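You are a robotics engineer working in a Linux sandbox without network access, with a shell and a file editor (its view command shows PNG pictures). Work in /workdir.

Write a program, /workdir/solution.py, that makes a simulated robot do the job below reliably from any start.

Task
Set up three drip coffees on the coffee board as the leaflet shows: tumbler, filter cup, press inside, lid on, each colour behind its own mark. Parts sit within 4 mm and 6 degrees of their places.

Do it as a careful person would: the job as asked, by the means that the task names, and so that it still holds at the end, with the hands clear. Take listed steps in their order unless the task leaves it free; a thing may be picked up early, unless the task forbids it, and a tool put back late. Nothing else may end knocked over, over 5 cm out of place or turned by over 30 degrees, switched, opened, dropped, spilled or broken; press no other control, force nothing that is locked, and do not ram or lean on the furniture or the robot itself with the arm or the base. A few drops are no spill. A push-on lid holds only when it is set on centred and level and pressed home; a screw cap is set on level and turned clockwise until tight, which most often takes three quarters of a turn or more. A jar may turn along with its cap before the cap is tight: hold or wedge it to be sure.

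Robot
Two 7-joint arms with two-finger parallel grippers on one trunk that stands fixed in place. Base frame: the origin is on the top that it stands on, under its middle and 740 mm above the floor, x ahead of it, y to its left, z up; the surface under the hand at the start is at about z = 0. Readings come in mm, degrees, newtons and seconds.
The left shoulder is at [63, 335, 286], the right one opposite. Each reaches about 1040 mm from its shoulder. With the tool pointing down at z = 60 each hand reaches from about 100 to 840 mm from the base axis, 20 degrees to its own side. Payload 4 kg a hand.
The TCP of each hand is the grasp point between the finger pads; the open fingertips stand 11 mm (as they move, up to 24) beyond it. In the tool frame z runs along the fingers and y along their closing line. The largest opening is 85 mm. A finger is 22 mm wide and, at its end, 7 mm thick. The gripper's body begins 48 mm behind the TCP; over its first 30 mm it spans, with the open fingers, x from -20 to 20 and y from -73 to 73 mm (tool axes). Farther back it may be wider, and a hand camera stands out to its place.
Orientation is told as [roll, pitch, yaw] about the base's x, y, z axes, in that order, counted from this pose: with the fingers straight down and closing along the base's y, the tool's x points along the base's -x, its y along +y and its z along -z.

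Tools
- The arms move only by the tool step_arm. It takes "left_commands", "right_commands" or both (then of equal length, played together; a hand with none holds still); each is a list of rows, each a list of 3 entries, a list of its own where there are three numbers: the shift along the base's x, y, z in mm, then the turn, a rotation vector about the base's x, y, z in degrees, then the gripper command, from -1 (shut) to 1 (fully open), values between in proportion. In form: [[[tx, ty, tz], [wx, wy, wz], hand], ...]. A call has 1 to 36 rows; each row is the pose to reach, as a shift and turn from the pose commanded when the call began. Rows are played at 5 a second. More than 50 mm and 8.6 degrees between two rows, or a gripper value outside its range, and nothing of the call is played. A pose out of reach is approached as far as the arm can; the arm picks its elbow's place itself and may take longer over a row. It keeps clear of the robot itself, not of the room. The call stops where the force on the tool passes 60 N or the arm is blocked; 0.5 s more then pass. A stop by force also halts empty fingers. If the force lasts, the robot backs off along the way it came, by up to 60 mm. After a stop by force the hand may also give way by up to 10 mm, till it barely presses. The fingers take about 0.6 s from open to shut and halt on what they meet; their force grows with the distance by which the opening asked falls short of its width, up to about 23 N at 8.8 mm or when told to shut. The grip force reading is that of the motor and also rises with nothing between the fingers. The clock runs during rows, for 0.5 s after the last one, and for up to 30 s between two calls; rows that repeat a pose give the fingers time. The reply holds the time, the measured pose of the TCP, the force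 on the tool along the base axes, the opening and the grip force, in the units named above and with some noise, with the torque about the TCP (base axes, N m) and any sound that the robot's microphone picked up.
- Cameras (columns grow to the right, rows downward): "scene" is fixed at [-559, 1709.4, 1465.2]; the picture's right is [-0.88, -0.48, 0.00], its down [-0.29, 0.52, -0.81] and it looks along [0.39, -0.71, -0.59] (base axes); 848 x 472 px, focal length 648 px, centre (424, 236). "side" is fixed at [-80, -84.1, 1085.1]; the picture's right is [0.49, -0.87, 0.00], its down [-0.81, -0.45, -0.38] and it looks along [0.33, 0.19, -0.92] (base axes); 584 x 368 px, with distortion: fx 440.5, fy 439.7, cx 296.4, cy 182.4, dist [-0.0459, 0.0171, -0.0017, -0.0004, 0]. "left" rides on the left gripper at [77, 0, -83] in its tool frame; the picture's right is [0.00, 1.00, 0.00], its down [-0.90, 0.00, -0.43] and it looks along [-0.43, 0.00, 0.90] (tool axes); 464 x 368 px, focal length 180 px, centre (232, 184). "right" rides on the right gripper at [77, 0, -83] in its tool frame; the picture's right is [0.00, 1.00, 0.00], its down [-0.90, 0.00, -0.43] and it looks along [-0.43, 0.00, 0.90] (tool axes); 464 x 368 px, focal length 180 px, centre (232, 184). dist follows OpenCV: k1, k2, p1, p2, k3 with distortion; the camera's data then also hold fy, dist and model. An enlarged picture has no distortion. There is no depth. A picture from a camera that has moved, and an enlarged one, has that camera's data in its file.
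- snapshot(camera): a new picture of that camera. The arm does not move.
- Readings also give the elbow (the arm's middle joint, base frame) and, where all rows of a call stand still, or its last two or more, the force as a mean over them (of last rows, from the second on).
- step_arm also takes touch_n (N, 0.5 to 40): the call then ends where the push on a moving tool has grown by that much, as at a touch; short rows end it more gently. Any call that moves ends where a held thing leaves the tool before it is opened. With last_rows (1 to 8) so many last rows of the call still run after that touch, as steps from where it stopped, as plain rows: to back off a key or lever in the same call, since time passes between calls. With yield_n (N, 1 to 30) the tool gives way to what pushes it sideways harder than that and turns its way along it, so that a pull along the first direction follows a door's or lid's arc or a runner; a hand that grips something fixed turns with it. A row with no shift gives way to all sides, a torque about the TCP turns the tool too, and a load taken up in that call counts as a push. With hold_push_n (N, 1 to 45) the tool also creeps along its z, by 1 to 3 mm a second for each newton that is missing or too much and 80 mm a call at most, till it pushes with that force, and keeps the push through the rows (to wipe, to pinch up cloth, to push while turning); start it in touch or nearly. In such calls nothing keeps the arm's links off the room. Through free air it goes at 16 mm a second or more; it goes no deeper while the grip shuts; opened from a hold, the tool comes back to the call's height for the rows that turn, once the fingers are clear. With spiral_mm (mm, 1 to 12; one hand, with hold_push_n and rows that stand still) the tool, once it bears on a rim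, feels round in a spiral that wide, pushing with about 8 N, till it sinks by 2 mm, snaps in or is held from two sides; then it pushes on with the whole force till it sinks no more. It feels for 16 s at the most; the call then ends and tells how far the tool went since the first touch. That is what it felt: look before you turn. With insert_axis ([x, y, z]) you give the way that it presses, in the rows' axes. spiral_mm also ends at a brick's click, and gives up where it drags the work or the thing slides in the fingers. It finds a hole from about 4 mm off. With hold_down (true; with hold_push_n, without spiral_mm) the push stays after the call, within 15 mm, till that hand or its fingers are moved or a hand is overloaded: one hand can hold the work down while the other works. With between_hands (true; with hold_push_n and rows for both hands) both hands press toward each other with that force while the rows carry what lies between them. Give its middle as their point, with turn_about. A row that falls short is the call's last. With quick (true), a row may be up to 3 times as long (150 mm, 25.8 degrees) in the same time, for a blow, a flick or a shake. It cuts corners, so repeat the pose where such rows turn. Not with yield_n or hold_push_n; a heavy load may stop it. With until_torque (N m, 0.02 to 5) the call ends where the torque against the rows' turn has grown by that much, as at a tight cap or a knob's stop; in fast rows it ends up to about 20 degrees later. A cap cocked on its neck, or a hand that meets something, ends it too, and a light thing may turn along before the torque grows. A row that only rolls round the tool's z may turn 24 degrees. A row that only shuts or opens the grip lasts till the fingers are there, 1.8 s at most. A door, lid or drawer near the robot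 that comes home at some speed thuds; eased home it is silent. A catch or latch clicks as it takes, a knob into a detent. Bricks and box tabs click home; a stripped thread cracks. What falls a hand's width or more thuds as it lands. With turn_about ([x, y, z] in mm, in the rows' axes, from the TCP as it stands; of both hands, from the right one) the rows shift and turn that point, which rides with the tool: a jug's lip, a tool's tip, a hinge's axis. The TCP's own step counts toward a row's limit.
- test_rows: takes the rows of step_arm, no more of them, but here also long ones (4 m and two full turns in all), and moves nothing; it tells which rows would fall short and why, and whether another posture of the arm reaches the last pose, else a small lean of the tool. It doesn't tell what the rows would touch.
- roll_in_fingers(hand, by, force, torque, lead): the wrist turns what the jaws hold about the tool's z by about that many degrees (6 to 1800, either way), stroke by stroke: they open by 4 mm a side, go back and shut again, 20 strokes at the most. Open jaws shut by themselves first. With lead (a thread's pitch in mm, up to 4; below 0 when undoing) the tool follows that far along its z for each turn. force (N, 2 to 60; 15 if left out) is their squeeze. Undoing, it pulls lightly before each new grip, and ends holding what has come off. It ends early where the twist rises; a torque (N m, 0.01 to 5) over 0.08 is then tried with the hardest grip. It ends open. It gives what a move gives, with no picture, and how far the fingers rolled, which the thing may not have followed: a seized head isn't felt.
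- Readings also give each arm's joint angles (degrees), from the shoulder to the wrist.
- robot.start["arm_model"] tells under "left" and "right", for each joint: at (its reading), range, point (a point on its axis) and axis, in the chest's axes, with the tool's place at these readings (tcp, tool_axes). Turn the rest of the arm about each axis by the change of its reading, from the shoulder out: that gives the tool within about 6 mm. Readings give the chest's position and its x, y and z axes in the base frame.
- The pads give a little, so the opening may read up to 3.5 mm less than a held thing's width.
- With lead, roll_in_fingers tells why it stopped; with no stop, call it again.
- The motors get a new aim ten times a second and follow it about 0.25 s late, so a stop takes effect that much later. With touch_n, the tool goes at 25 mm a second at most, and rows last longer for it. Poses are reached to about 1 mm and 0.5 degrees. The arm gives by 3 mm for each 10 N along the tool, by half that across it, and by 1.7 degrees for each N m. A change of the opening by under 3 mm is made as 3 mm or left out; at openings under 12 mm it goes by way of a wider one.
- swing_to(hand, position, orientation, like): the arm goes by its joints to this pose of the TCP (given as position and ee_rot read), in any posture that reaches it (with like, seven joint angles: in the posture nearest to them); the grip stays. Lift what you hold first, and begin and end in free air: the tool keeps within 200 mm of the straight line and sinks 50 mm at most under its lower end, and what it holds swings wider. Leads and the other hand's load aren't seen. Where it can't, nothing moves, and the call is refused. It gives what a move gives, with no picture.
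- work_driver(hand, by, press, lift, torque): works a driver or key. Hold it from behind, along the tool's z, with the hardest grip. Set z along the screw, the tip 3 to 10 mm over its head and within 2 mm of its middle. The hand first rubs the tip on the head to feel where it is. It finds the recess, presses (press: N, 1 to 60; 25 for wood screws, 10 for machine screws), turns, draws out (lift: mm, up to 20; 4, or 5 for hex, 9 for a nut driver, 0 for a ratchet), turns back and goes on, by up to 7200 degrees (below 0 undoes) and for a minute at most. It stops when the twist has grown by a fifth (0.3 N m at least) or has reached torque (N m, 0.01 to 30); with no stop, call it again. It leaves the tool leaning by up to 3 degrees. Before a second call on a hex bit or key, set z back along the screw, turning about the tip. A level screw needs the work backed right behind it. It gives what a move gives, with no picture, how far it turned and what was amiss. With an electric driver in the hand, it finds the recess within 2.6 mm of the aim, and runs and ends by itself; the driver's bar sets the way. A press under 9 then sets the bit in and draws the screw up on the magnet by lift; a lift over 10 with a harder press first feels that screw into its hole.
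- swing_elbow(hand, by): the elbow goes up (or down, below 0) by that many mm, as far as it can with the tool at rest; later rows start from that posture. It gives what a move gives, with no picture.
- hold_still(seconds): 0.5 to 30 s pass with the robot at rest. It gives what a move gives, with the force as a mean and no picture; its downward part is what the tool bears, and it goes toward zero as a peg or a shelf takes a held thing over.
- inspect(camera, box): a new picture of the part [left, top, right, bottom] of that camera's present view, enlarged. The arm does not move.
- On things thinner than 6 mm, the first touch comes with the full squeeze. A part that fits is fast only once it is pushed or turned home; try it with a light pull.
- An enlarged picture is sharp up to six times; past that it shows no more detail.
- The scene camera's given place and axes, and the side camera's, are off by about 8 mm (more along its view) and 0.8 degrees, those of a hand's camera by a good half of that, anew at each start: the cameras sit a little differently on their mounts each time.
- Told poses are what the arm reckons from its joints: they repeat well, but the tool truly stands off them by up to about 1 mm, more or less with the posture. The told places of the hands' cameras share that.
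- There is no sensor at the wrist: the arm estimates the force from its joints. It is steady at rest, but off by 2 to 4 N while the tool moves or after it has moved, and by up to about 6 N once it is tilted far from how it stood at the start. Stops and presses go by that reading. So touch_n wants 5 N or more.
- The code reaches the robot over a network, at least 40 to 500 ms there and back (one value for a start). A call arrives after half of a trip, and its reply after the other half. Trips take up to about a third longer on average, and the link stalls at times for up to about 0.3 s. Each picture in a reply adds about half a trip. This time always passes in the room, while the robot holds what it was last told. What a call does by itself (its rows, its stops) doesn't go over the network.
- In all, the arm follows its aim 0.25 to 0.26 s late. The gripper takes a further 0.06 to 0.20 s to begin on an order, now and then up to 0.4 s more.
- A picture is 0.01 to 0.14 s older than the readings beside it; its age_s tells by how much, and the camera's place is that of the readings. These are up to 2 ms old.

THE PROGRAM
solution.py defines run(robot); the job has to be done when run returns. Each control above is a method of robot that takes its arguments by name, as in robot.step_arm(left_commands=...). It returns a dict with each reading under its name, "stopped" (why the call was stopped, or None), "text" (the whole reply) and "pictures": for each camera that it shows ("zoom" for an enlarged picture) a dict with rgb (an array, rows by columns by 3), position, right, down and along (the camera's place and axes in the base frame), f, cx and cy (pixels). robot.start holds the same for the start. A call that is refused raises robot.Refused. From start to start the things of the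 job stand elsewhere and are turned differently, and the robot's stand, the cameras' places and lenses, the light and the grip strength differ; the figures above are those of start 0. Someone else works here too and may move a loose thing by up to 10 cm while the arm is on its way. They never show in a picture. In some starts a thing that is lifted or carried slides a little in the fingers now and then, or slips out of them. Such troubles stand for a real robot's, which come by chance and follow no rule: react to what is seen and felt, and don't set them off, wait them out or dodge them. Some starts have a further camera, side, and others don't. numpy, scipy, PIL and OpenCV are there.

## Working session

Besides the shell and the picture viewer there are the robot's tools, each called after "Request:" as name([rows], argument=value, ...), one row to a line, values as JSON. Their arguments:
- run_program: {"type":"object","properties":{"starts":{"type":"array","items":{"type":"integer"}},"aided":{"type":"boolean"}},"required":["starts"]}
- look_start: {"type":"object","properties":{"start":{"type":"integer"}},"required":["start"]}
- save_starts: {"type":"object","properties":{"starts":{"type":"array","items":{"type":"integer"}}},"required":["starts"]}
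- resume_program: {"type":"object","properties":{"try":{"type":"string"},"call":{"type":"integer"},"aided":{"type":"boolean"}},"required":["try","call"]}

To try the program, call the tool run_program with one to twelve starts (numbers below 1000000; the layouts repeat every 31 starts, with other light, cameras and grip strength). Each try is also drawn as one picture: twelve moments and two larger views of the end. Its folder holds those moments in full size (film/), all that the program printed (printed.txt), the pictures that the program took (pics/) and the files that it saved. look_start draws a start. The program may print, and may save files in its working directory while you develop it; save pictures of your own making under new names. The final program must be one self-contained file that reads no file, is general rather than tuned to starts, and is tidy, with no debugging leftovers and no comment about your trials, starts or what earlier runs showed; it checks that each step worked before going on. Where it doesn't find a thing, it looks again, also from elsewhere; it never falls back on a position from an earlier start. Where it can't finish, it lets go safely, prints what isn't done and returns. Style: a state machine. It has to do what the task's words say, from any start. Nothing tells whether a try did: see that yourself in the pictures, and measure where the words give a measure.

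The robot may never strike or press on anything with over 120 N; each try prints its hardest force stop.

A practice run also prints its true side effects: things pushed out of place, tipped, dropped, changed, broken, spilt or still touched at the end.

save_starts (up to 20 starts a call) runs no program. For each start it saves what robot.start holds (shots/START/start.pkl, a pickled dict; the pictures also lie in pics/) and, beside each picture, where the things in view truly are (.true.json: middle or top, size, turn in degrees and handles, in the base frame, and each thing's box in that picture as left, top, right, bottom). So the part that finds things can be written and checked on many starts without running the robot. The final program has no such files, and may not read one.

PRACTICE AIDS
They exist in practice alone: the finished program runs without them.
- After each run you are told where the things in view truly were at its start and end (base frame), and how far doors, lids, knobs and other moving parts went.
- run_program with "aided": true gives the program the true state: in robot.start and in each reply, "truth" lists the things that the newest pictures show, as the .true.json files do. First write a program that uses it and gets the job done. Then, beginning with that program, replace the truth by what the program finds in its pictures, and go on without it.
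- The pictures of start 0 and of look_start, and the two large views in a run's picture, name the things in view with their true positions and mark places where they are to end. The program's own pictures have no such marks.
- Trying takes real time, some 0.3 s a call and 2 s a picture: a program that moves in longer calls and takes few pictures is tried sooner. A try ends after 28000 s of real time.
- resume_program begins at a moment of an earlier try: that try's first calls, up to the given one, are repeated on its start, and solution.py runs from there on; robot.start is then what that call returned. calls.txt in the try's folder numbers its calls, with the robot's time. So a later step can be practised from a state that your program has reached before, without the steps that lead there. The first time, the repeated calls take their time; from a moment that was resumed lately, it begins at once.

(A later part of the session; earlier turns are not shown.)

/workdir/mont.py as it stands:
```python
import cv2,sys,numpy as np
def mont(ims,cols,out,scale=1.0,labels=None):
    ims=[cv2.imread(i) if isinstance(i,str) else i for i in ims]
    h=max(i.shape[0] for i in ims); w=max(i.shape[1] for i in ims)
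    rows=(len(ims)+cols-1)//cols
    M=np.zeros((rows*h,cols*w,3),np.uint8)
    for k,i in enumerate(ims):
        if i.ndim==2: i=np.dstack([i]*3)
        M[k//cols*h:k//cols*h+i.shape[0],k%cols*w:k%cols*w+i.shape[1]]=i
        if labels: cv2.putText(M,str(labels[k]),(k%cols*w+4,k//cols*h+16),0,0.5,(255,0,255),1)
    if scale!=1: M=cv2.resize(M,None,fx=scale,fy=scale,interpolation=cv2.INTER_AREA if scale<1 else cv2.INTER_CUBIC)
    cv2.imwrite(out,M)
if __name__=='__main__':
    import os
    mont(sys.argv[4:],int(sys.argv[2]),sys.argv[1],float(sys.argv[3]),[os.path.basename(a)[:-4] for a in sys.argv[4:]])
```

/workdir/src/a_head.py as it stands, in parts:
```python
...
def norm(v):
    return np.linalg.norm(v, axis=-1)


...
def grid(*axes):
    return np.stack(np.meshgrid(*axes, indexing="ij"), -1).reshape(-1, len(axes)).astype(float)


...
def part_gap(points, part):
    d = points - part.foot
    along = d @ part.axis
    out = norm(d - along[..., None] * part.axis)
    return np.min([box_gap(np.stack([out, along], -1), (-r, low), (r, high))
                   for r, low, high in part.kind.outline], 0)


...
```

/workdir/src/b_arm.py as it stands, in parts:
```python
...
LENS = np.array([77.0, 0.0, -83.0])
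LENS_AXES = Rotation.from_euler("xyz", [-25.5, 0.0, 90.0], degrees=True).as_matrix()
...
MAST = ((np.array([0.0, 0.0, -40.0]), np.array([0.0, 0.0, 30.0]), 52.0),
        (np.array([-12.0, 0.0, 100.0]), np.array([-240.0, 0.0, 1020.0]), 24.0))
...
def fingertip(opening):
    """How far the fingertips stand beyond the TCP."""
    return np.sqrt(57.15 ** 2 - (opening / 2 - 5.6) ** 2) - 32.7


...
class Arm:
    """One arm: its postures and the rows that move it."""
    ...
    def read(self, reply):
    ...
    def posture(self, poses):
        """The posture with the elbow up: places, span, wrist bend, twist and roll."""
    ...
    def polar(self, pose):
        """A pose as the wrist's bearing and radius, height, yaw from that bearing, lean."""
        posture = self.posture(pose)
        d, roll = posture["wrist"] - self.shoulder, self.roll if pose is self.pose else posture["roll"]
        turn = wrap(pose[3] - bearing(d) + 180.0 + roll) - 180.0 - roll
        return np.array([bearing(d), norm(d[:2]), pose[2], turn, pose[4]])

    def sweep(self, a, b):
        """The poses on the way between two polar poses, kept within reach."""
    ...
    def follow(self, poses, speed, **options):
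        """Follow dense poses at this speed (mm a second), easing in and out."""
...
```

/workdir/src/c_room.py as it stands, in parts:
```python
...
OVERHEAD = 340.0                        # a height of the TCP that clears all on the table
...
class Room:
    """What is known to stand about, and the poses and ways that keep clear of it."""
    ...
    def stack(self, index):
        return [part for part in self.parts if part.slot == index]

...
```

```bash
cd /workdir && cat > src/d_view.py <<'E'
# --------------------------------------------------------------- the pictures

PICTURE = np.array([464.0, 368.0])


class View:
    """A picture from a hand's camera, with the robot as it stood then."""

    def __init__(self, picture, arm, arms):
        self.rgb = picture["rgb"].astype(np.float32)
        self.arm, self.pose, self.opening = arm, arm.pose, arm.opening
        self.told = (np.array(picture["position"]),
                     np.column_stack([picture["right"], picture["down"], picture["along"]]))
        self.f, self.centre = picture["f"], np.array([picture["cx"], picture["cy"]])
        rods = [rod for a in arms for rod in a.rods()[:3 if a is arm else 5]] + list(MAST)
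        self.robot = np.array([[*(a + (b - a) * t), r] for a, b, r in rods
                               for t in np.linspace(0, 1, 2 + int(norm(b - a) / r))])

    def camera(self, mount=None):
        """The camera's true place and axes."""
        mount = self.arm.mount if mount is None else mount
        position, axes = self.told
        return position + axes @ mount[:3], axes @ Rotation.from_rotvec(mount[3:], degrees=True).as_matrix()

    @property
    def tool(self):
        """The TCP and the tool's axes, as the camera's told place gives them."""
        axes = self.told[1] @ LENS_AXES.T
        return self.told[0] - axes @ LENS, axes

    def project(self, points, mount=None):
        position, axes = self.camera(mount)
        d = (points - position) @ axes
        return d[..., :2] / np.maximum(d[..., 2:], 1.0) * self.f + self.centre

    def scale(self, point):
        """Pixels to the millimetre at a point."""
        position, axes = self.camera()
        return self.f / max((point - position) @ axes[:, 2], 1.0)

    def inside(self, pixels, margin=2.0):
        return ((pixels > margin) & (pixels < np.array(self.rgb.shape[1::-1]) - margin)).all(-1)

    def sample(self, pixels, image=None):
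        image = self.rgb if image is None else image
        flat = (pixels.reshape(-1, 2) - 0.5).clip(-5, 5000).astype(np.float32)
        rows = np.resize(flat, (1 + len(flat) // 1000, 1000, 2))
        values = cv2.remap(image, rows, None, cv2.INTER_LINEAR, borderMode=cv2.BORDER_REPLICATE)
        return values.reshape(-1, *image.shape[2:])[:len(flat)].reshape(pixels.shape[:-1] + image.shape[2:])

    def sees(self, points, parts=()):
        """Whether points lie in the picture and are not hidden by the robot or these parts."""
        position, _ = self.camera()
        seen = self.inside(self.project(points))
        rays = position - points[seen]
        length = norm(rays)[:, None]
        hidden = self.behind_hand(points[seen])
        along = np.clip(-(rays / length) @ (self.robot[:, :3] - position).T, 0, length)
        hidden |= (norm(self.robot[:, :3] - position) ** 2 - along ** 2 < self.robot[:, 3] ** 2).any(-1)
        steps = points[seen][:, None] + (rays / length)[:, None] * np.arange(5.0, 150.0, 5.0)[:, None] if parts else None
        for part in parts:
            hidden |= (part_gap(steps, part) < -0.3).any(-1)
        seen[seen] = ~hidden
        return seen

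    def behind_hand(self, points):
        tcp, axes = self.tool
        eye = (self.camera()[0] - tcp) @ axes
        rays = (points - tcp) @ axes - eye
        rays = np.where(np.abs(rays) < 1e-6, 1e-6, rays)
        pad, tip = self.opening / 2, fingertip(self.opening)
        boxes = [((-12.5, pad - 1.0, tip - 45), (12.5, pad + 15.5, tip + 2)),
                 ((-21.0, pad + 3.0, tip - 62), (21.0, pad + 36.0, tip - 36)),
                 ((-21.0, 0.4 * pad + 8.0, -60), (21.0, pad + 42.0, tip - 50)),
                 ((-38.0, 0.0, -140), (34.0, 75.0, -48))]
        hidden = np.zeros(len(points), bool)
        for (low, high), side in itertools.product(boxes, (1, -1)):
            t = (np.array([low, high])[:, None] * [1, side, 1] - eye) / rays
            enter, leave = t.min(0).max(-1), t.max(0).min(-1)
            hidden |= (enter < leave) & (enter < 1) & (leave > 0)
        return hidden


E
cat > dev.py <<'E'

# ---- development wrapper: logs every picture with the arms' state
import pickle as _pk, time as _tm
_LOG = []
_TAG = ['']
_ARMS = []
class _Robot:
    def __init__(s, r):
        s._r = r; s.start = r.start; s.Refused = r.Refused; s.truth = r.start.get('truth'); s.state = {k: v for k, v in r.start.items() if k not in ('pictures', 'text', 'truth')}
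        s.pictures = 0; s.calls = 0
        _LOG.append(dict(tag='start', st=dict(s.state), truth=s.truth))
    def __getattr__(s, name):
        def call(**kw):
            r = getattr(s._r, name)(**kw); s.calls += 1
            s.state.update({k: v for k, v in r.items() if k.startswith(('left_', 'right_', 'time_s'))})
            if r.get('truth'): s.truth = r['truth']
            if r.get('stopped'): print('   . stop', s.calls, r['time_s'], r['stopped'][:150])
            for c, p in (r.get('pictures') or {}).items():
                s.pictures += 1
                q = {k: v for k, v in p.items() if k != 'rgb'}; q['png'] = cv2.imencode('.png', p['rgb'])[1]
                import inspect as _i
                tag = '<'.join(f.function for f in _i.stack(0)[1:6])
                _LOG.append(dict(tag=tag, note=_TAG[0], camera=kw.get('camera'), call=s.calls, pic=q, truth=r.get('truth'),
                                 st={k: v for k, v in s.state.items() if k != 'arm_model'}, mounts={a.name: a.mount.copy() for a in _ARMS},
                                 holds={a.name: (a.hold.part.kind.name, a.hold.foot.copy(), a.hold.axis.copy()) for a in _ARMS if a.hold}))
            return r
        return call
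_run = run
_init = Arm.__init__
def _arm_init(self, *a):
    _init(self, *a); _ARMS.append(self)
Arm.__init__ = _arm_init
def run(robot):
    np.set_printoptions(precision=1, suppress=True, linewidth=170)
    r = _Robot(robot); t0 = _tm.process_time()
    try:
        _run(r)
    finally:
        print('dev: calls', r.calls, 'pictures', r.pictures, 'robot time', r.state.get('time_s'), 'cpu', round(_tm.process_time() - t0))
        _pk.dump(_LOG, open('log.pkl', 'wb'))
E
cat > src/x_survey.py <<'E'
class Job:
    def __init__(self, robot):
        self.robot = robot
        self.arms = [Arm(robot, "left"), Arm(robot, "right")]
        self.room = Room(self.arms)

    def snapshot(self, arm):
        return View(self.robot.snapshot(camera=arm.name)["pictures"][arm.name], arm, self.arms)

    def survey(self):
        views = []
        for arm in self.arms:
            start = arm.polar(arm.pose)
            high = start.copy()
            high[2] = OVERHEAD + 10
            arm.follow(arm.sweep(start, high), 200)
            high[1] = min(high[1], 420.0)
            arm.follow(arm.sweep(arm.polar(arm.pose), high), 200)
        for arm in self.arms:
            start = arm.polar(arm.pose)
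            for turn in sorted((-45.0, -135.0, -225.0, -315.0), key=lambda t: abs(t - start[3])):
                here = arm.polar(arm.pose)
                goal = np.array([*start[:3], turn, 0.0])
                arm.follow(arm.sweep(here, goal), 200)
                print(arm.name, arm.pose, arm.roll, arm.elbow - arm.posture(arm.pose)['elbow'])
                views.append(self.snapshot(arm))


def run(robot):
    Job(robot).survey()
E
cat src/a_head.py src/b_arm.py src/c_room.py src/d_view.py src/x_survey.py dev.py > solution.py && python -c "import solution"
```

```text
(no output)
```

Request:
run_program(starts=[0,1,2,3,4,5,6,9,13,14,20,22], aided=true)

```text
start 0: the program ran to its end; ended at 41 s after 20 calls; force stops 0; side effects: none; picture: runs/008_start0/film.png
truly, at the start (base frame, mm): coffee board middle [310.0, 128.0, 11.0], turned 26.0 degrees; milk tumbler middle [367.0, 338.0, 39.0], turned -62.0 degrees; filter cup middle [488.0, -89.0, 33.0], turned -57.0 degrees; filter press middle [216.0, 350.0, 15.0], turned 29.0 degrees; filter lid middle [150.0, -241.0, 15.0], turned -82.0 degrees; milk tumbler middle [419.0, 462.0, 39.0], turned -80.0 degrees; filter cup middle [374.0, -356.0, 33.0], turned -68.0 degrees; filter press middle [196.0, 437.0, 15.0], turned -59.0 degrees; filter lid middle [132.0, -98.0, 15.0], turned -89.0 degrees; milk tumbler middle [392.0, 544.0, 39.0], turned -88.0 degrees; filter cup middle [373.0, -75.0, 33.0], turned -93.0 degrees; filter press middle [309.0, 473.0, 15.0], turned -84.0 degrees; filter lid middle [353.0, -215.0, 15.0], turned -81.0 degrees; leaflet middle [616.0, 219.0, 133.0], turned -85.0 degrees
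truly, at the end (base frame, mm): coffee board middle [310.0, 128.0, 11.0], turned 26.0 degrees; milk tumbler middle [367.0, 338.0, 39.0], turned -62.0 degrees; filter cup middle [488.0, -89.0, 33.0], turned -57.0 degrees; filter press middle [216.0, 350.0, 15.0], turned 29.0 degrees; filter lid middle [150.0, -241.0, 15.0], turned -82.0 degrees; milk tumbler middle [419.0, 462.0, 39.0], turned -80.0 degrees; filter cup middle [374.0, -356.0, 33.0], turned -68.0 degrees; filter press middle [196.0, 437.0, 15.0], turned -59.0 degrees; filter lid middle [132.0, -98.0, 15.0], turned -89.0 degrees; milk tumbler middle [392.0, 544.0, 39.0], turned -88.0 degrees; filter cup middle [373.0, -75.0, 33.0], turned -93.0 degrees; filter press middle [309.0, 473.0, 15.0], turned -84.0 degrees; filter lid middle [353.0, -215.0, 15.0], turned -81.0 degrees; leaflet middle [616.0, 219.0, 133.0], turned -85.0 degrees
left [467.4 431.5 349.8 -30.8  -0.1] -117.2 [ 34.2 -85.1 -13.7]
left [ 467.   431.1  349.3 -120.8   -0.1] -34.8 [ 14.9 -48.   -3.6]
left [ 467.   432.   350.3 -211.1    0. ] 51.3 [  7.2 -26.1  -0.9]
left [467.  431.5 349.9  58.8   0.1] 137.4 [ 1.9 -5.   0.4]
right [367.9 -78.5 349.8  -5.6   0. ] -132.0 [ 15.8 -18.1  -0.7]
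right [368.3 -78.6 350.5 -95.9   0. ] -44.1 [ 6.5 -8.   0.4]
right [ 368.2  -78.5  349.8 -185.8   -0.1] 43.4 [-0.5  0.8  0.7]
right [367.8 -78.5 349.9  84.3   0. ] 130.5 [-10.1  13.9  -0.8]
dev: calls 20 pictures 8 robot time 40.3 cpu 0

start 1: the program ran to its end; ended at 42 s after 20 calls; force stops 0; side effects: none; picture: runs/008_start1/film.png
truly, at the start (base frame, mm): coffee board middle [261.0, 3.0, 11.0], turned -17.0 degrees; milk tumbler middle [354.0, 206.0, 39.0], turned 70.0 degrees; filter cup middle [506.0, -185.0, 33.0], turned -52.0 degrees; filter press middle [244.0, 269.0, 15.0], turned -105.0 degrees; filter lid middle [168.0, -272.0, 15.0], turned -96.0 degrees; milk tumbler middle [411.0, 338.0, 39.0], turned -71.0 degrees; filter cup middle [240.0, -483.0, 33.0], turned -94.0 degrees; filter press middle [274.0, 363.0, 15.0], turned -80.0 degrees; filter lid middle [222.0, -167.0, 15.0], turned 108.0 degrees; milk tumbler middle [451.0, 466.0, 39.0], turned -99.0 degrees; filter cup middle [375.0, -196.0, 33.0], turned -82.0 degrees; filter press middle [268.0, 464.0, 15.0], turned -87.0 degrees; filter lid middle [352.0, -335.0, 15.0], turned -106.0 degrees; leaflet middle [587.0, 117.0, 133.0], turned -86.0 degrees
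truly, at the end (base frame, mm): coffee board middle [261.0, 3.0, 11.0], turned -17.0 degrees; milk tumbler middle [354.0, 206.0, 39.0], turned 70.0 degrees; filter cup middle [506.0, -185.0, 33.0], turned -52.0 degrees; filter press middle [244.0, 269.0, 15.0], turned -105.0 degrees; filter lid middle [168.0, -272.0, 15.0], turned -96.0 degrees; milk tumbler middle [411.0, 338.0, 39.0], turned -71.0 degrees; filter cup middle [240.0, -483.0, 33.0], turned -94.0 degrees; filter press middle [274.0, 363.0, 15.0], turned -80.0 degrees; filter lid middle [222.0, -167.0, 15.0], turned 108.0 degrees; milk tumbler middle [451.0, 466.0, 39.0], turned -99.0 degrees; filter cup middle [375.0, -196.0, 33.0], turned -82.0 degrees; filter press middle [268.0, 464.0, 15.0], turned -87.0 degrees; filter lid middle [352.0, -335.0, 15.0], turned -106.0 degrees; leaflet middle [587.0, 117.0, 133.0], turned -86.0 degrees
left [418.6 190.8 350.1  24.    0. ] 118.6 [ 46.   82.2 -13.1]
left [ 419.   191.2  350.1 -246.1   -0.1] 36.2 [23.4 48.7 -4. ]
left [ 418.7  191.   350.3 -156.4    0. ] -49.4 [12.1 30.5 -1.3]
left [418.5 190.8 350.1 -66.    0. ] -137.3 [ 7.1 16.3 -0.2]
right [ 424.5 -176.3  350.   -22.    -0.1] -124.6 [ 30.2 -55.4  -6. ]
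right [ 424.2 -176.8  350.1 -112.4   -0. ] -38.9 [ 16.4 -34.4  -2.1]
right [ 424.2 -176.7  350.2 -202.1    0.2] 47.6 [  9.2 -18.   -0.4]
right [ 424.2 -177.2  350.    67.8   -0.1] 134.7 [ 2.8 -5.9 -0.4]
dev: calls 20 pictures 8 robot time 40.9 cpu 0

start 2: the program ran to its end; ended at 34 s after 20 calls; force stops 0; side effects: none; picture: runs/008_start2/film.png
truly, at the start (base frame, mm): coffee board middle [227.0, 50.0, 11.0], turned -128.0 degrees; milk tumbler middle [383.0, 266.0, 39.0], turned -177.0 degrees; filter cup middle [462.0, -304.0, 33.0], turned -103.0 degrees; filter press middle [199.0, 312.0, 15.0], turned -100.0 degrees; filter lid middle [171.0, -262.0, 15.0], turned -86.0 degrees; milk tumbler middle [471.0, 291.0, 39.0], turned -115.0 degrees; filter cup middle [435.0, -464.0, 33.0], turned -87.0 degrees; filter press middle [284.0, 314.0, 15.0], turned -114.0 degrees; filter lid middle [141.0, -174.0, 15.0], turned -113.0 degrees; milk tumbler middle [404.0, 480.0, 39.0], turned -115.0 degrees; filter cup middle [403.0, -192.0, 33.0], turned -99.0 degrees; filter press middle [141.0, 437.0, 15.0], turned -120.0 degrees; filter lid middle [304.0, -314.0, 15.0], turned -95.0 degrees; leaflet middle [631.0, 42.0, 133.0], turned -91.0 degrees
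truly, at the end (base frame, mm): coffee board middle [227.0, 50.0, 11.0], turned -128.0 degrees; milk tumbler middle [383.0, 266.0, 39.0], turned -177.0 degrees; filter cup middle [462.0, -304.0, 33.0], turned -103.0 degrees; filter press middle [199.0, 312.0, 15.0], turned -100.0 degrees; filter lid middle [171.0, -262.0, 15.0], turned -86.0 degrees; milk tumbler middle [471.0, 291.0, 39.0], turned -115.0 degrees; filter cup middle [435.0, -464.0, 33.0], turned -87.0 degrees; filter press middle [284.0, 314.0, 15.0], turned -114.0 degrees; filter lid middle [141.0, -174.0, 15.0], turned -113.0 degrees; milk tumbler middle [404.0, 480.0, 39.0], turned -115.0 degrees; filter cup middle [403.0, -192.0, 33.0], turned -99.0 degrees; filter press middle [141.0, 437.0, 15.0], turned -120.0 degrees; filter lid middle [304.0, -314.0, 15.0], turned -95.0 degrees; leaflet middle [631.0, 42.0, 133.0], turned -91.0 degrees
left [424.9 177.1 349.7  22.3   0.1] 129.4 [16.4 33.4 -2.3]
left [ 424.9  177.1  350.  -247.8   -0.2] 42.3 [ 8.  18.6 -0.4]
left [ 424.9  177.1  350.2 -157.7    0.1] -45.2 [ 3.2  6.2 -0.6]
left [424.8 177.3 349.8 -67.8   0.1] -132.9 [-2.4 -4.5 -0.1]
right [ 461.  -203.2  349.7  -27.3    0.1] -121.4 [ 33.9 -73.7 -10.7]
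right [ 460.6 -203.7  349.6 -117.5    0. ] -37.9 [ 16.6 -42.5  -3.7]
right [ 460.8 -203.8  349.8 -207.4   -0.1] 47.4 [  5.9 -20.4  -0.7]
right [ 461.1 -204.1  349.6   62.2   -0.1] 134.2 [-0.5 -1.1  0.2]
dev: calls 20 pictures 8 robot time 33.8 cpu 0

start 3: the program ran to its end; ended at 38 s after 20 calls; force stops 0; side effects: none; picture: runs/008_start3/film.png
truly, at the start (base frame, mm): coffee board middle [257.0, -9.0, 11.0], turned -10.0 degrees; milk tumbler middle [259.0, 177.0, 39.0], turned -80.0 degrees; filter cup middle [440.0, -317.0, 33.0], turned -76.0 degrees; filter press middle [147.0, 257.0, 15.0], turned -109.0 degrees; filter lid middle [155.0, -265.0, 15.0], turned -116.0 degrees; milk tumbler middle [391.0, 310.0, 39.0], turned -98.0 degrees; filter cup middle [363.0, -467.0, 33.0], turned -90.0 degrees; filter press middle [186.0, 399.0, 15.0], turned -63.0 degrees; filter lid middle [230.0, -153.0, 15.0], turned -121.0 degrees; milk tumbler middle [411.0, 449.0, 39.0], turned -114.0 degrees; filter cup middle [366.0, -176.0, 33.0], turned 6.0 degrees; filter press middle [233.0, 312.0, 15.0], turned -57.0 degrees; filter lid middle [329.0, -290.0, 15.0], turned -126.0 degrees; leaflet middle [597.0, 57.0, 133.0], turned -100.0 degrees
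truly, at the end (base frame, mm): coffee board middle [257.0, -9.0, 11.0], turned -10.0 degrees; milk tumbler middle [259.0, 177.0, 39.0], turned -80.0 degrees; filter cup middle [440.0, -317.0, 33.0], turned -76.0 degrees; filter press middle [147.0, 257.0, 15.0], turned -109.0 degrees; filter lid middle [155.0, -265.0, 15.0], turned -116.0 degrees; milk tumbler middle [391.0, 310.0, 39.0], turned -98.0 degrees; filter cup middle [363.0, -467.0, 33.0], turned -90.0 degrees; filter press middle [186.0, 399.0, 15.0], turned -63.0 degrees; filter lid middle [230.0, -153.0, 15.0], turned -121.0 degrees; milk tumbler middle [411.0, 449.0, 39.0], turned -114.0 degrees; filter cup middle [366.0, -176.0, 33.0], turned 6.0 degrees; filter press middle [233.0, 312.0, 15.0], turned -57.0 degrees; filter lid middle [329.0, -290.0, 15.0], turned -126.0 degrees; leaflet middle [597.0, 57.0, 133.0], turned -100.0 degrees
left [435.  140.  349.5  18.1  -0. ] 122.8 [39.9 60.5 -8.6]
left [ 435.1  139.6  349.  -251.8   -0.2] 38.4 [19.8 35.2 -2.5]
left [ 434.9  139.6  349.3 -162.     0. ] -47.1 [ 8.7 15.7 -0.6]
left [435.2 140.2 348.8 -72.    0. ] -133.4 [-1.4 -1.6  0.6]
right [ 468.1 -229.9  350.2  -31.3   -0. ] -119.5 [ 33.6 -83.7 -13.7]
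right [ 467.8 -229.8  350.  -121.1    0.1] -37.1 [ 16.3 -48.4  -3.8]
right [ 467.9 -229.8  350.6 -211.3   -0. ] 48.3 [  5.8 -23.6  -0.8]
right [ 467.9 -229.7  350.3   59.    -0.2] 134.9 [ 2.5 -8.2  0.2]
dev: calls 20 pictures 8 robot time 37.1 cpu 0

start 4: the program ran to its end; ended at 42 s after 20 calls; force stops 0; side effects: none; picture: runs/008_start4/film.png
truly, at the start (base frame, mm): coffee board middle [176.0, 33.0, 11.0], turned -88.0 degrees; milk tumbler middle [350.0, 254.0, 39.0], turned -118.0 degrees; filter cup middle [418.0, -310.0, 33.0], turned -94.0 degrees; filter press middle [242.0, 256.0, 15.0], turned -105.0 degrees; filter lid middle [262.0, -419.0, 15.0], turned -103.0 degrees; milk tumbler middle [342.0, 356.0, 39.0], turned -59.0 degrees; filter cup middle [384.0, -411.0, 33.0], turned 179.0 degrees; filter press middle [209.0, 334.0, 15.0], turned 91.0 degrees; filter lid middle [89.0, -202.0, 15.0], turned -111.0 degrees; milk tumbler middle [348.0, 463.0, 39.0], turned -58.0 degrees; filter cup middle [322.0, -97.0, 33.0], turned -93.0 degrees; filter press middle [190.0, 492.0, 15.0], turned -105.0 degrees; filter lid middle [304.0, -226.0, 15.0], turned -61.0 degrees; leaflet middle [536.0, 72.0, 133.0], turned -100.0 degrees
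truly, at the end (base frame, mm): coffee board middle [176.0, 33.0, 11.0], turned -88.0 degrees; milk tumbler middle [350.0, 254.0, 39.0], turned -118.0 degrees; filter cup middle [418.0, -310.0, 33.0], turned -94.0 degrees; filter press middle [242.0, 256.0, 15.0], turned -105.0 degrees; filter lid middle [262.0, -419.0, 15.0], turned -103.0 degrees; milk tumbler middle [342.0, 356.0, 39.0], turned -59.0 degrees; filter cup middle [384.0, -411.0, 33.0], turned 179.0 degrees; filter press middle [209.0, 334.0, 15.0], turned 91.0 degrees; filter lid middle [89.0, -202.0, 15.0], turned -111.0 degrees; milk tumbler middle [348.0, 463.0, 39.0], turned -58.0 degrees; filter cup middle [322.0, -97.0, 33.0], turned -93.0 degrees; filter press middle [190.0, 492.0, 15.0], turned -105.0 degrees; filter lid middle [304.0, -226.0, 15.0], turned -61.0 degrees; leaflet middle [536.0, 72.0, 133.0], turned -100.0 degrees
left [422.3 181.1 349.6  22.7   0. ] 130.5 [13.2 27.3 -2. ]
left [ 422.4  181.2  349.5 -247.4   -0.2] 43.2 [ 7.7 15.8 -0.9]
left [ 422.1  181.7  350.6 -157.1    0. ] -44.7 [ 1.6  4.  -0. ]
left [422.5 181.7 350.3 -67.3  -0. ] -132.4 [-1.7 -5.7 -0.2]
right [ 429.6 -164.7  349.8  -21.     0. ] -124.1 [ 32.3 -56.9  -6.4]
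right [ 429.1 -165.   350.5 -110.8    0.1] -39.5 [ 17.3 -33.5  -2.7]
right [ 429.4 -164.6  349.5 -201.1   -0.1] 47.2 [  7.  -18.   -0.4]
right [ 429.4 -164.6  349.7   69.2    0.1] 134.2 [ 1.2 -3.  -0.4]
dev: calls 20 pictures 8 robot time 41.4 cpu 0

start 5: the program ran to its end; ended at 34 s after 20 calls; force stops 0; side effects: none; picture: runs/008_start5/film.png
truly, at the start (base frame, mm): coffee board middle [223.0, 164.0, 11.0], turned 168.0 degrees; milk tumbler middle [454.0, 341.0, 39.0], turned -73.0 degrees; filter cup middle [386.0, -225.0, 33.0], turned -84.0 degrees; filter press middle [303.0, 356.0, 15.0], turned -74.0 degrees; filter lid middle [140.0, -199.0, 15.0], turned -105.0 degrees; milk tumbler middle [477.0, 445.0, 39.0], turned -81.0 degrees; filter cup middle [420.0, -344.0, 33.0], turned -96.0 degrees; filter press middle [245.0, 447.0, 15.0], turned -27.0 degrees; filter lid middle [153.0, -78.0, 15.0], turned -15.0 degrees; milk tumbler middle [358.0, 576.0, 39.0], turned -54.0 degrees; filter cup middle [431.0, -25.0, 33.0], turned -68.0 degrees; filter press middle [196.0, 571.0, 15.0], turned -105.0 degrees; filter lid middle [271.0, -86.0, 15.0], turned -81.0 degrees; leaflet middle [600.0, 63.0, 133.0], turned -91.0 degrees
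truly, at the end (base frame, mm): coffee board middle [223.0, 164.0, 11.0], turned 168.0 degrees; milk tumbler middle [454.0, 341.0, 39.0], turned -73.0 degrees; filter cup middle [386.0, -225.0, 33.0], turned -84.0 degrees; filter press middle [303.0, 356.0, 15.0], turned -74.0 degrees; filter lid middle [140.0, -199.0, 15.0], turned -105.0 degrees; milk tumbler middle [477.0, 445.0, 39.0], turned -81.0 degrees; filter cup middle [420.0, -344.0, 33.0], turned -96.0 degrees; filter press middle [245.0, 447.0, 15.0], turned -27.0 degrees; filter lid middle [153.0, -78.0, 15.0], turned -15.0 degrees; milk tumbler middle [358.0, 576.0, 39.0], turned -54.0 degrees; filter cup middle [431.0, -25.0, 33.0], turned -68.0 degrees; filter press middle [196.0, 571.0, 15.0], turned -105.0 degrees; filter lid middle [271.0, -86.0, 15.0], turned -81.0 degrees; leaflet middle [600.0, 63.0, 133.0], turned -91.0 degrees
left [447.  480.7 349.9 -23.6  -0.1] -117.9 [ 41.5 -75.2 -12. ]
left [ 446.8  480.2  349.9 -113.9    0.1] -34.9 [ 19.9 -43.   -3. ]
left [ 446.5  480.7  349.4 -203.6    0.1] 50.4 [  8.9 -21.2  -1.2]
left [446.3 479.9 349.6  66.2  -0.2] 137.3 [ 2.7 -6.5 -0.3]
right [360.7 -36.4 349.7  -0.8   0. ] -135.2 [ 3.9 -3.2  0.4]
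right [360.6 -36.4 349.8 -90.7   0. ] -48.8 [-10.   10.9  -0.5]
right [ 360.5  -36.4  350.  -180.9   -0. ] 37.5 [-23.9  26.1  -1.7]
right [360.2 -36.4 350.4  89.3  -0.1] 122.4 [-38.5  47.5  -5.6]
dev: calls 20 pictures 8 robot time 33.3 cpu 0

start 6: the program ran to its end; ended at 39 s after 20 calls; force stops 0; side effects: none; picture: runs/008_start6/film.png
truly, at the start (base frame, mm): coffee board middle [233.0, -23.0, 11.0], turned -140.0 degrees; milk tumbler middle [364.0, 212.0, 39.0], turned -126.0 degrees; filter cup middle [408.0, -370.0, 33.0], turned -75.0 degrees; filter press middle [199.0, 186.0, 15.0], turned -96.0 degrees; filter lid middle [170.0, -453.0, 15.0], turned -75.0 degrees; milk tumbler middle [374.0, 314.0, 39.0], turned -93.0 degrees; filter cup middle [411.0, -512.0, 33.0], turned -91.0 degrees; filter press middle [226.0, 296.0, 15.0], turned -104.0 degrees; filter lid middle [180.0, -239.0, 15.0], turned -98.0 degrees; milk tumbler middle [499.0, 324.0, 39.0], turned 1.0 degrees; filter cup middle [359.0, -262.0, 33.0], turned -94.0 degrees; filter press middle [213.0, 448.0, 15.0], turned -66.0 degrees; filter lid middle [189.0, -359.0, 15.0], turned -124.0 degrees; leaflet middle [580.0, -23.0, 133.0], turned -90.0 degrees
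truly, at the end (base frame, mm): coffee board middle [233.0, -23.0, 11.0], turned -140.0 degrees; milk tumbler middle [364.0, 212.0, 39.0], turned -126.0 degrees; filter cup middle [408.0, -370.0, 33.0], turned -75.0 degrees; filter press middle [199.0, 186.0, 15.0], turned -96.0 degrees; filter lid middle [170.0, -453.0, 15.0], turned -75.0 degrees; milk tumbler middle [374.0, 314.0, 39.0], turned -93.0 degrees; filter cup middle [411.0, -512.0, 33.0], turned -91.0 degrees; filter press middle [226.0, 296.0, 15.0], turned -104.0 degrees; filter lid middle [180.0, -239.0, 15.0], turned -98.0 degrees; milk tumbler middle [499.0, 324.0, 39.0], turned 1.0 degrees; filter cup middle [359.0, -262.0, 33.0], turned -94.0 degrees; filter press middle [213.0, 448.0, 15.0], turned -66.0 degrees; filter lid middle [189.0, -359.0, 15.0], turned -124.0 degrees; leaflet middle [580.0, -23.0, 133.0], turned -90.0 degrees
left [411.7 101.  349.2  11.8   0. ] 128.5 [25.3 35.5 -2.7]
left [ 411.6  100.7  349.7 -258.4   -0.1] 42.6 [14.1 17.9 -0.4]
left [ 411.2  100.5  350.1 -168.2   -0. ] -44.4 [1.6 2.5 0.2]
left [410.9 100.4 349.7 -78.2   0.2] -131.3 [ -7.7 -12.1  -0.5]
right [ 478.2 -357.5  349.4   41.1   -0.1] 116.0 [ 21.1  95.1 -16.1]
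right [ 478.9 -357.5  350.1 -229.    -0.2] 33.7 [ 9.4 56.1 -5.7]
right [ 479.2 -357.6  350.2 -138.8    0.1] -51.4 [ 3.2 27.1 -1. ]
right [ 478.  -357.8  349.3  -48.6    0. ] -138.1 [0.8 8.1 0. ]
dev: calls 20 pictures 8 robot time 38.1 cpu 0

start 9: the program ran to its end; ended at 35 s after 20 calls; force stops 0; side effects: none; picture: runs/008_start9/film.png
truly, at the start (base frame, mm): coffee board middle [252.0, 170.0, 11.0], turned -4.0 degrees; milk tumbler middle [348.0, 331.0, 39.0], turned -95.0 degrees; filter cup middle [452.0, -199.0, 33.0], turned -7.0 degrees; filter press middle [250.0, 378.0, 15.0], turned 54.0 degrees; filter lid middle [235.0, -308.0, 15.0], turned -110.0 degrees; milk tumbler middle [399.0, 460.0, 39.0], turned -119.0 degrees; filter cup middle [379.0, -348.0, 33.0], turned -106.0 degrees; filter press middle [141.0, 424.0, 15.0], turned -62.0 degrees; filter lid middle [131.0, 28.0, 15.0], turned -60.0 degrees; milk tumbler middle [418.0, 560.0, 39.0], turned -65.0 degrees; filter cup middle [321.0, 31.0, 33.0], turned -117.0 degrees; filter press middle [251.0, 543.0, 15.0], turned -75.0 degrees; filter lid middle [146.0, -68.0, 15.0], turned -79.0 degrees; leaflet middle [556.0, 113.0, 133.0], turned -89.0 degrees
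truly, at the end (base frame, mm): coffee board middle [252.0, 170.0, 11.0], turned -4.0 degrees; milk tumbler middle [348.0, 331.0, 39.0], turned -95.0 degrees; filter cup middle [452.0, -199.0, 33.0], turned -7.0 degrees; filter press middle [250.0, 378.0, 15.0], turned 54.0 degrees; filter lid middle [235.0, -308.0, 15.0], turned -110.0 degrees; milk tumbler middle [399.0, 460.0, 39.0], turned -119.0 degrees; filter cup middle [379.0, -348.0, 33.0], turned -106.0 degrees; filter press middle [141.0, 424.0, 15.0], turned -62.0 degrees; filter lid middle [131.0, 28.0, 15.0], turned -60.0 degrees; milk tumbler middle [418.0, 560.0, 39.0], turned -65.0 degrees; filter cup middle [321.0, 31.0, 33.0], turned -117.0 degrees; filter press middle [251.0, 543.0, 15.0], turned -75.0 degrees; filter lid middle [146.0, -68.0, 15.0], turned -79.0 degrees; leaflet middle [556.0, 113.0, 133.0], turned -89.0 degrees
left [174.3 650.5 349.5  25.1   0. ] -136.3 [-13.8   4.4  -0.6]
left [174.9 649.8 349.1 -64.4  -0.2] -47.1 [-15.1   7.   -0.5]
left [ 174.1  650.4  349.9 -154.6    0.1] 42.6 [-19.7   7.9  -0.5]
left [ 174.5  650.2  349.4 -244.7   -0.1] 131.4 [-24.9   9.9  -0.7]
right [336.  -12.9 349.8   3.9   0. ] -135.6 [ 2.3 -2.2  0.5]
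right [335.8 -13.4 350.2 -86.   -0.1] -49.3 [-10.7  10.7  -0.6]
right [ 336.3  -13.4  349.7 -175.8    0.1] 36.3 [-28.5  29.3  -2.6]
right [ 335.9  -13.4  349.7 -266.3   -0. ] 121.5 [-47.5  49.1  -7.7]
dev: calls 20 pictures 8 robot time 34.5 cpu 0

start 13: the program ran to its end; ended at 38 s after 20 calls; force stops 0; side effects: none; picture: runs/008_start13/film.png
truly, at the start (base frame, mm): coffee board middle [214.0, -90.0, 11.0], turned -87.0 degrees; milk tumbler middle [330.0, 38.0, 39.0], turned 4.0 degrees; filter cup middle [483.0, -387.0, 33.0], turned -101.0 degrees; filter press middle [202.0, 134.0, 15.0], turned 156.0 degrees; filter lid middle [138.0, -492.0, 15.0], turned -82.0 degrees; milk tumbler middle [359.0, 252.0, 39.0], turned -110.0 degrees; filter cup middle [439.0, -526.0, 33.0], turned -76.0 degrees; filter press middle [206.0, 272.0, 15.0], turned -90.0 degrees; filter lid middle [181.0, -340.0, 15.0], turned -79.0 degrees; milk tumbler middle [439.0, 350.0, 39.0], turned -70.0 degrees; filter cup middle [357.0, -284.0, 33.0], turned -84.0 degrees; filter press middle [262.0, 358.0, 15.0], turned -79.0 degrees; filter lid middle [384.0, -411.0, 15.0], turned -89.0 degrees; leaflet middle [528.0, 1.0, 133.0], turned -87.0 degrees
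truly, at the end (base frame, mm): coffee board middle [214.0, -90.0, 11.0], turned -87.0 degrees; milk tumbler middle [330.0, 38.0, 39.0], turned 4.0 degrees; filter cup middle [483.0, -387.0, 33.0], turned -101.0 degrees; filter press middle [202.0, 134.0, 15.0], turned 156.0 degrees; filter lid middle [138.0, -492.0, 15.0], turned -82.0 degrees; milk tumbler middle [359.0, 252.0, 39.0], turned -110.0 degrees; filter cup middle [439.0, -526.0, 33.0], turned -76.0 degrees; filter press middle [206.0, 272.0, 15.0], turned -90.0 degrees; filter lid middle [181.0, -340.0, 15.0], turned -79.0 degrees; milk tumbler middle [439.0, 350.0, 39.0], turned -70.0 degrees; filter cup middle [357.0, -284.0, 33.0], turned -84.0 degrees; filter press middle [262.0, 358.0, 15.0], turned -79.0 degrees; filter lid middle [384.0, -411.0, 15.0], turned -89.0 degrees; leaflet middle [528.0, 1.0, 133.0], turned -87.0 degrees
left [407.2  93.2 349.4  10.4   0. ] 130.7 [18.9 25.7 -1.7]
left [ 406.9   92.6  349.9 -259.2    0. ] 43.9 [ 8.1  9.9 -0.6]
left [ 406.7   93.   349.6 -169.2    0. ] -42.2 [-5.6 -6.3  0.2]
left [406.7  93.1 349.8 -79.5  -0.2] -128.6 [-14.9 -22.   -1.1]
right [ 448.6 -488.6  349.9   22.6   -0. ] 123.9 [24.8 48.8 -4.9]
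right [ 448.8 -489.1  350.3 -247.1    0.1] 38.4 [11.8 25.6 -0.8]
right [ 448.7 -489.6  349.5 -157.2    0.1] -47.9 [3.  8.  0.1]
right [ 448.9 -489.5  349.8  -67.1    0. ] -134.3 [ -4.5 -10.2   0.3]
dev: calls 20 pictures 8 robot time 37.2 cpu 0

start 14: the program ran to its end; ended at 34 s after 20 calls; force stops 0; side effects: none; picture: runs/008_start14/film.png
truly, at the start (base frame, mm): coffee board middle [256.0, 5.0, 11.0], turned 18.0 degrees; milk tumbler middle [274.0, 189.0, 39.0], turned -115.0 degrees; filter cup middle [508.0, -270.0, 33.0], turned -92.0 degrees; filter press middle [157.0, 259.0, 15.0], turned -83.0 degrees; filter lid middle [155.0, -414.0, 15.0], turned -73.0 degrees; milk tumbler middle [375.0, 323.0, 39.0], turned -104.0 degrees; filter cup middle [374.0, -316.0, 33.0], turned -102.0 degrees; filter press middle [203.0, 358.0, 15.0], turned -116.0 degrees; filter lid middle [162.0, -211.0, 15.0], turned -61.0 degrees; milk tumbler middle [484.0, 377.0, 39.0], turned -92.0 degrees; filter cup middle [395.0, -185.0, 33.0], turned -90.0 degrees; filter press middle [200.0, 495.0, 15.0], turned -108.0 degrees; filter lid middle [159.0, -320.0, 15.0], turned -95.0 degrees; leaflet middle [593.0, 15.0, 133.0], turned -83.0 degrees
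truly, at the end (base frame, mm): coffee board middle [256.0, 5.0, 11.0], turned 18.0 degrees; milk tumbler middle [274.0, 189.0, 39.0], turned -115.0 degrees; filter cup middle [508.0, -270.0, 33.0], turned -92.0 degrees; filter press middle [157.0, 259.0, 15.0], turned -83.0 degrees; filter lid middle [155.0, -414.0, 15.0], turned -73.0 degrees; milk tumbler middle [375.0, 323.0, 39.0], turned -104.0 degrees; filter cup middle [374.0, -316.0, 33.0], turned -102.0 degrees; filter press middle [203.0, 358.0, 15.0], turned -116.0 degrees; filter lid middle [162.0, -211.0, 15.0], turned -61.0 degrees; milk tumbler middle [484.0, 377.0, 39.0], turned -92.0 degrees; filter cup middle [395.0, -185.0, 33.0], turned -90.0 degrees; filter press middle [200.0, 495.0, 15.0], turned -108.0 degrees; filter lid middle [159.0, -320.0, 15.0], turned -95.0 degrees; leaflet middle [593.0, 15.0, 133.0], turned -83.0 degrees
left [436.4 148.3 349.7  19.3   0. ] 127.3 [24.  40.8 -4.1]
left [ 435.4  148.   349.7 -250.8    0.1] 41.8 [12.  21.5 -1.5]
left [ 435.7  147.9  349.7 -160.7   -0.1] -45.1 [ 3.1  4.9 -0.3]
left [435.7 148.4 349.5 -70.9  -0. ] -131.5 [ -5.2 -10.5  -0.4]
right [ 433.8 -138.6  349.2  -18.     0. ] -126.4 [ 27.6 -45.1  -4.7]
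right [ 433.9 -138.6  349.4 -107.8   -0.2] -41.0 [ 13.8 -24.5  -1.6]
right [ 433.5 -138.7  349.2 -197.9    0.1] 45.4 [ 4.3 -7.7  0.1]
right [ 434.  -139.2  349.7   72.1    0. ] 131.8 [-4.7  9.3 -0.7]
dev: calls 20 pictures 8 robot time 33.8 cpu 0

start 20: the program ran to its end; ended at 36 s after 20 calls; force stops 0; side effects: none; picture: runs/008_start20/film.png
truly, at the start (base frame, mm): coffee board middle [208.0, -166.0, 11.0], turned -98.0 degrees; milk tumbler middle [348.0, -18.0, 39.0], turned 86.0 degrees; filter cup middle [482.0, -453.0, 33.0], turned -109.0 degrees; filter press middle [312.0, 78.0, 15.0], turned -74.0 degrees; filter lid middle [124.0, -585.0, 15.0], turned -117.0 degrees; milk tumbler middle [414.0, 166.0, 39.0], turned -69.0 degrees; filter cup middle [279.0, -685.0, 33.0], turned -103.0 degrees; filter press middle [213.0, 101.0, 15.0], turned -122.0 degrees; filter lid middle [295.0, -405.0, 15.0], turned -114.0 degrees; milk tumbler middle [447.0, 253.0, 39.0], turned -90.0 degrees; filter cup middle [395.0, -285.0, 33.0], turned -84.0 degrees; filter press middle [148.0, 217.0, 15.0], turned -50.0 degrees; filter lid middle [342.0, -510.0, 15.0], turned -56.0 degrees; leaflet middle [620.0, -47.0, 133.0], turned -85.0 degrees
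truly, at the end (base frame, mm): coffee board middle [208.0, -166.0, 11.0], turned -98.0 degrees; milk tumbler middle [348.0, -18.0, 39.0], turned 86.0 degrees; filter cup middle [482.0, -453.0, 33.0], turned -109.0 degrees; filter press middle [312.0, 78.0, 15.0], turned -74.0 degrees; filter lid middle [124.0, -585.0, 15.0], turned -117.0 degrees; milk tumbler middle [414.0, 166.0, 39.0], turned -69.0 degrees; filter cup middle [279.0, -685.0, 33.0], turned -103.0 degrees; filter press middle [213.0, 101.0, 15.0], turned -122.0 degrees; filter lid middle [295.0, -405.0, 15.0], turned -114.0 degrees; milk tumbler middle [447.0, 253.0, 39.0], turned -90.0 degrees; filter cup middle [395.0, -285.0, 33.0], turned -84.0 degrees; filter press middle [148.0, 217.0, 15.0], turned -50.0 degrees; filter lid middle [342.0, -510.0, 15.0], turned -56.0 degrees; leaflet middle [620.0, -47.0, 133.0], turned -85.0 degrees
left [400.   82.5 349.6   9.   -0.1] 132.2 [13.2 16.4 -0.8]
left [ 399.    82.6  350.  -261.3    0. ] 46.4 [0.6 0.1 0.2]
left [ 399.5   82.9  350.  -171.1    0.1] -40.8 [ -9.2 -14.1  -1. ]
left [399.3  82.7 350.1 -81.2  -0. ] -126.5 [-22.6 -32.9  -2.9]
right [ 381.  -600.8  350.     4.8    0. ] 131.7 [ 8.1  9.1 -0.8]
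right [ 380.6 -600.2  350.2 -265.4   -0.1] 45.0 [-2.6 -4.   0.1]
right [ 380.6 -601.   350.3 -175.2   -0.1] -41.3 [-16.1 -20.7  -0.7]
right [ 380.7 -600.6  350.2  -84.9    0.1] -126.6 [-30.9 -43.8  -4.5]
dev: calls 20 pictures 8 robot time 35.7 cpu 0

start 22: the program ran to its end; ended at 34 s after 20 calls; force stops 0; side effects: none; picture: runs/008_start22/film.png
truly, at the start (base frame, mm): coffee board middle [342.0, -252.0, 11.0], turned 61.0 degrees; milk tumbler middle [333.0, -16.0, 39.0], turned -24.0 degrees; filter cup middle [699.0, -384.0, 33.0], turned 20.0 degrees; filter press middle [140.0, -98.0, 15.0], turned -30.0 degrees; filter lid middle [682.0, -558.0, 15.0], turned -13.0 degrees; milk tumbler middle [257.0, 148.0, 39.0], turned -47.0 degrees; filter cup middle [830.0, -469.0, 33.0], turned 143.0 degrees; filter press middle [201.0, -29.0, 15.0], turned -14.0 degrees; filter lid middle [440.0, -399.0, 15.0], turned -73.0 degrees; milk tumbler middle [134.0, 201.0, 39.0], turned 27.0 degrees; filter cup middle [574.0, -271.0, 33.0], turned -58.0 degrees; filter press middle [144.0, 58.0, 15.0], turned -44.0 degrees; filter lid middle [534.0, -493.0, 15.0], turned -29.0 degrees; leaflet middle [610.0, -55.0, 133.0], turned -42.0 degrees
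truly, at the end (base frame, mm): coffee board middle [342.0, -252.0, 11.0], turned 61.0 degrees; milk tumbler middle [333.0, -16.0, 39.0], turned -24.0 degrees; filter cup middle [699.0, -384.0, 33.0], turned 20.0 degrees; filter press middle [140.0, -98.0, 15.0], turned -30.0 degrees; filter lid middle [682.0, -558.0, 15.0], turned -13.0 degrees; milk tumbler middle [257.0, 148.0, 39.0], turned -47.0 degrees; filter cup middle [830.0, -469.0, 33.0], turned 143.0 degrees; filter press middle [201.0, -29.0, 15.0], turned -14.0 degrees; filter lid middle [440.0, -399.0, 15.0], turned -73.0 degrees; milk tumbler middle [134.0, 201.0, 39.0], turned 27.0 degrees; filter cup middle [574.0, -271.0, 33.0], turned -58.0 degrees; filter press middle [144.0, 58.0, 15.0], turned -44.0 degrees; filter lid middle [534.0, -493.0, 15.0], turned -29.0 degrees; leaflet middle [610.0, -55.0, 133.0], turned -42.0 degrees
left [329.6   7.3 349.8  -5.   -0. ] 135.9 [0.8 1.7 0.4]
left [329.8   7.1 349.7  84.8   0. ] 49.6 [-12.3 -12.   -0.4]
left [ 329.5    7.   349.9 -185.2   -0.1] -35.9 [-31.6 -29.   -2.2]
left [329.2   7.9 349.9 -95.3   0.2] -120.6 [-51.  -51.2  -8.4]
right [ 441.8 -505.9  349.8   20.4    0. ] 124.8 [23.3 42.1 -3.6]
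right [ 442.  -505.4  349.5 -249.8   -0.1] 39.4 [11.9 21.3 -1.5]
right [ 441.8 -505.5  349.5 -159.6    0. ] -47.1 [2.3 3.9 0.5]
right [ 441.4 -505.6  349.5  -69.7    0. ] -133.5 [ -5.4 -14.2  -0.7]
dev: calls 20 pictures 8 robot time 33.5 cpu 0
```

```bash
cd /workdir && cat > lib.py <<'E'
import pickle,json,glob,time,sys,os
from mont import mont
_src=''.join(open(f'/workdir/src/{n}.py').read() for n in('a_head','b_arm','c_room','d_view','e_find') if os.path.exists(f'/workdir/src/{n}.py'))
exec(compile(_src,'/tmp/all.py','exec')); open('/tmp/all.py','w').write(_src)
np.set_printoptions(precision=1,suppress=True,linewidth=170)
class Rb: pass
def load(run):
    L=pickle.load(open(f'/workdir/runs/{run}/log.pkl','rb'))
    rb=Rb(); rb.start=L[0]['st']; arms=[Arm(rb,'left'),Arm(rb,'right')]
    V=[]
    for l in L[1:]:
        if l['camera'] not in('left','right'): continue
        for a in arms: a.read(l['st'])
        pic=dict(l['pic']); pic['rgb']=cv2.imdecode(pic['png'],1)
        v=View(pic,arms[l['camera']=='right'],arms); v.log=l; V.append(v)
    return arms,V,L
def truth_of(L):
    T={}
    for l in L[:9]:
        for t in l['truth'] or []: T[(t['name'],tuple(t['centre']))]=t
    return list(T.values())
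def bgr(v): return v.rgb[...,::-1].astype('u1').copy()
E
cat > dbg.py <<'E'
from lib import *
ims=[]
for s in (2,9,22):
    arms,V,L=load(f'008_start{s}')
    for v in V:
        im=bgr(v); p,A=v.camera(); px=grid(np.arange(2,464,6),np.arange(2,368,6))
        d=np.c_[(px-v.centre)/v.f,np.ones(len(px))]@A.T; P=p+d*(-p[2]/np.minimum(d[:,2],-.1))[:,None]
        for u in px[~v.sees(P)].astype(int): im[u[1],u[0]]=(255,0,255)
        ims.append(im)
mont(ims,4,'v/a.png',0.9)
E
python dbg.py
```

```text
(no output)
```

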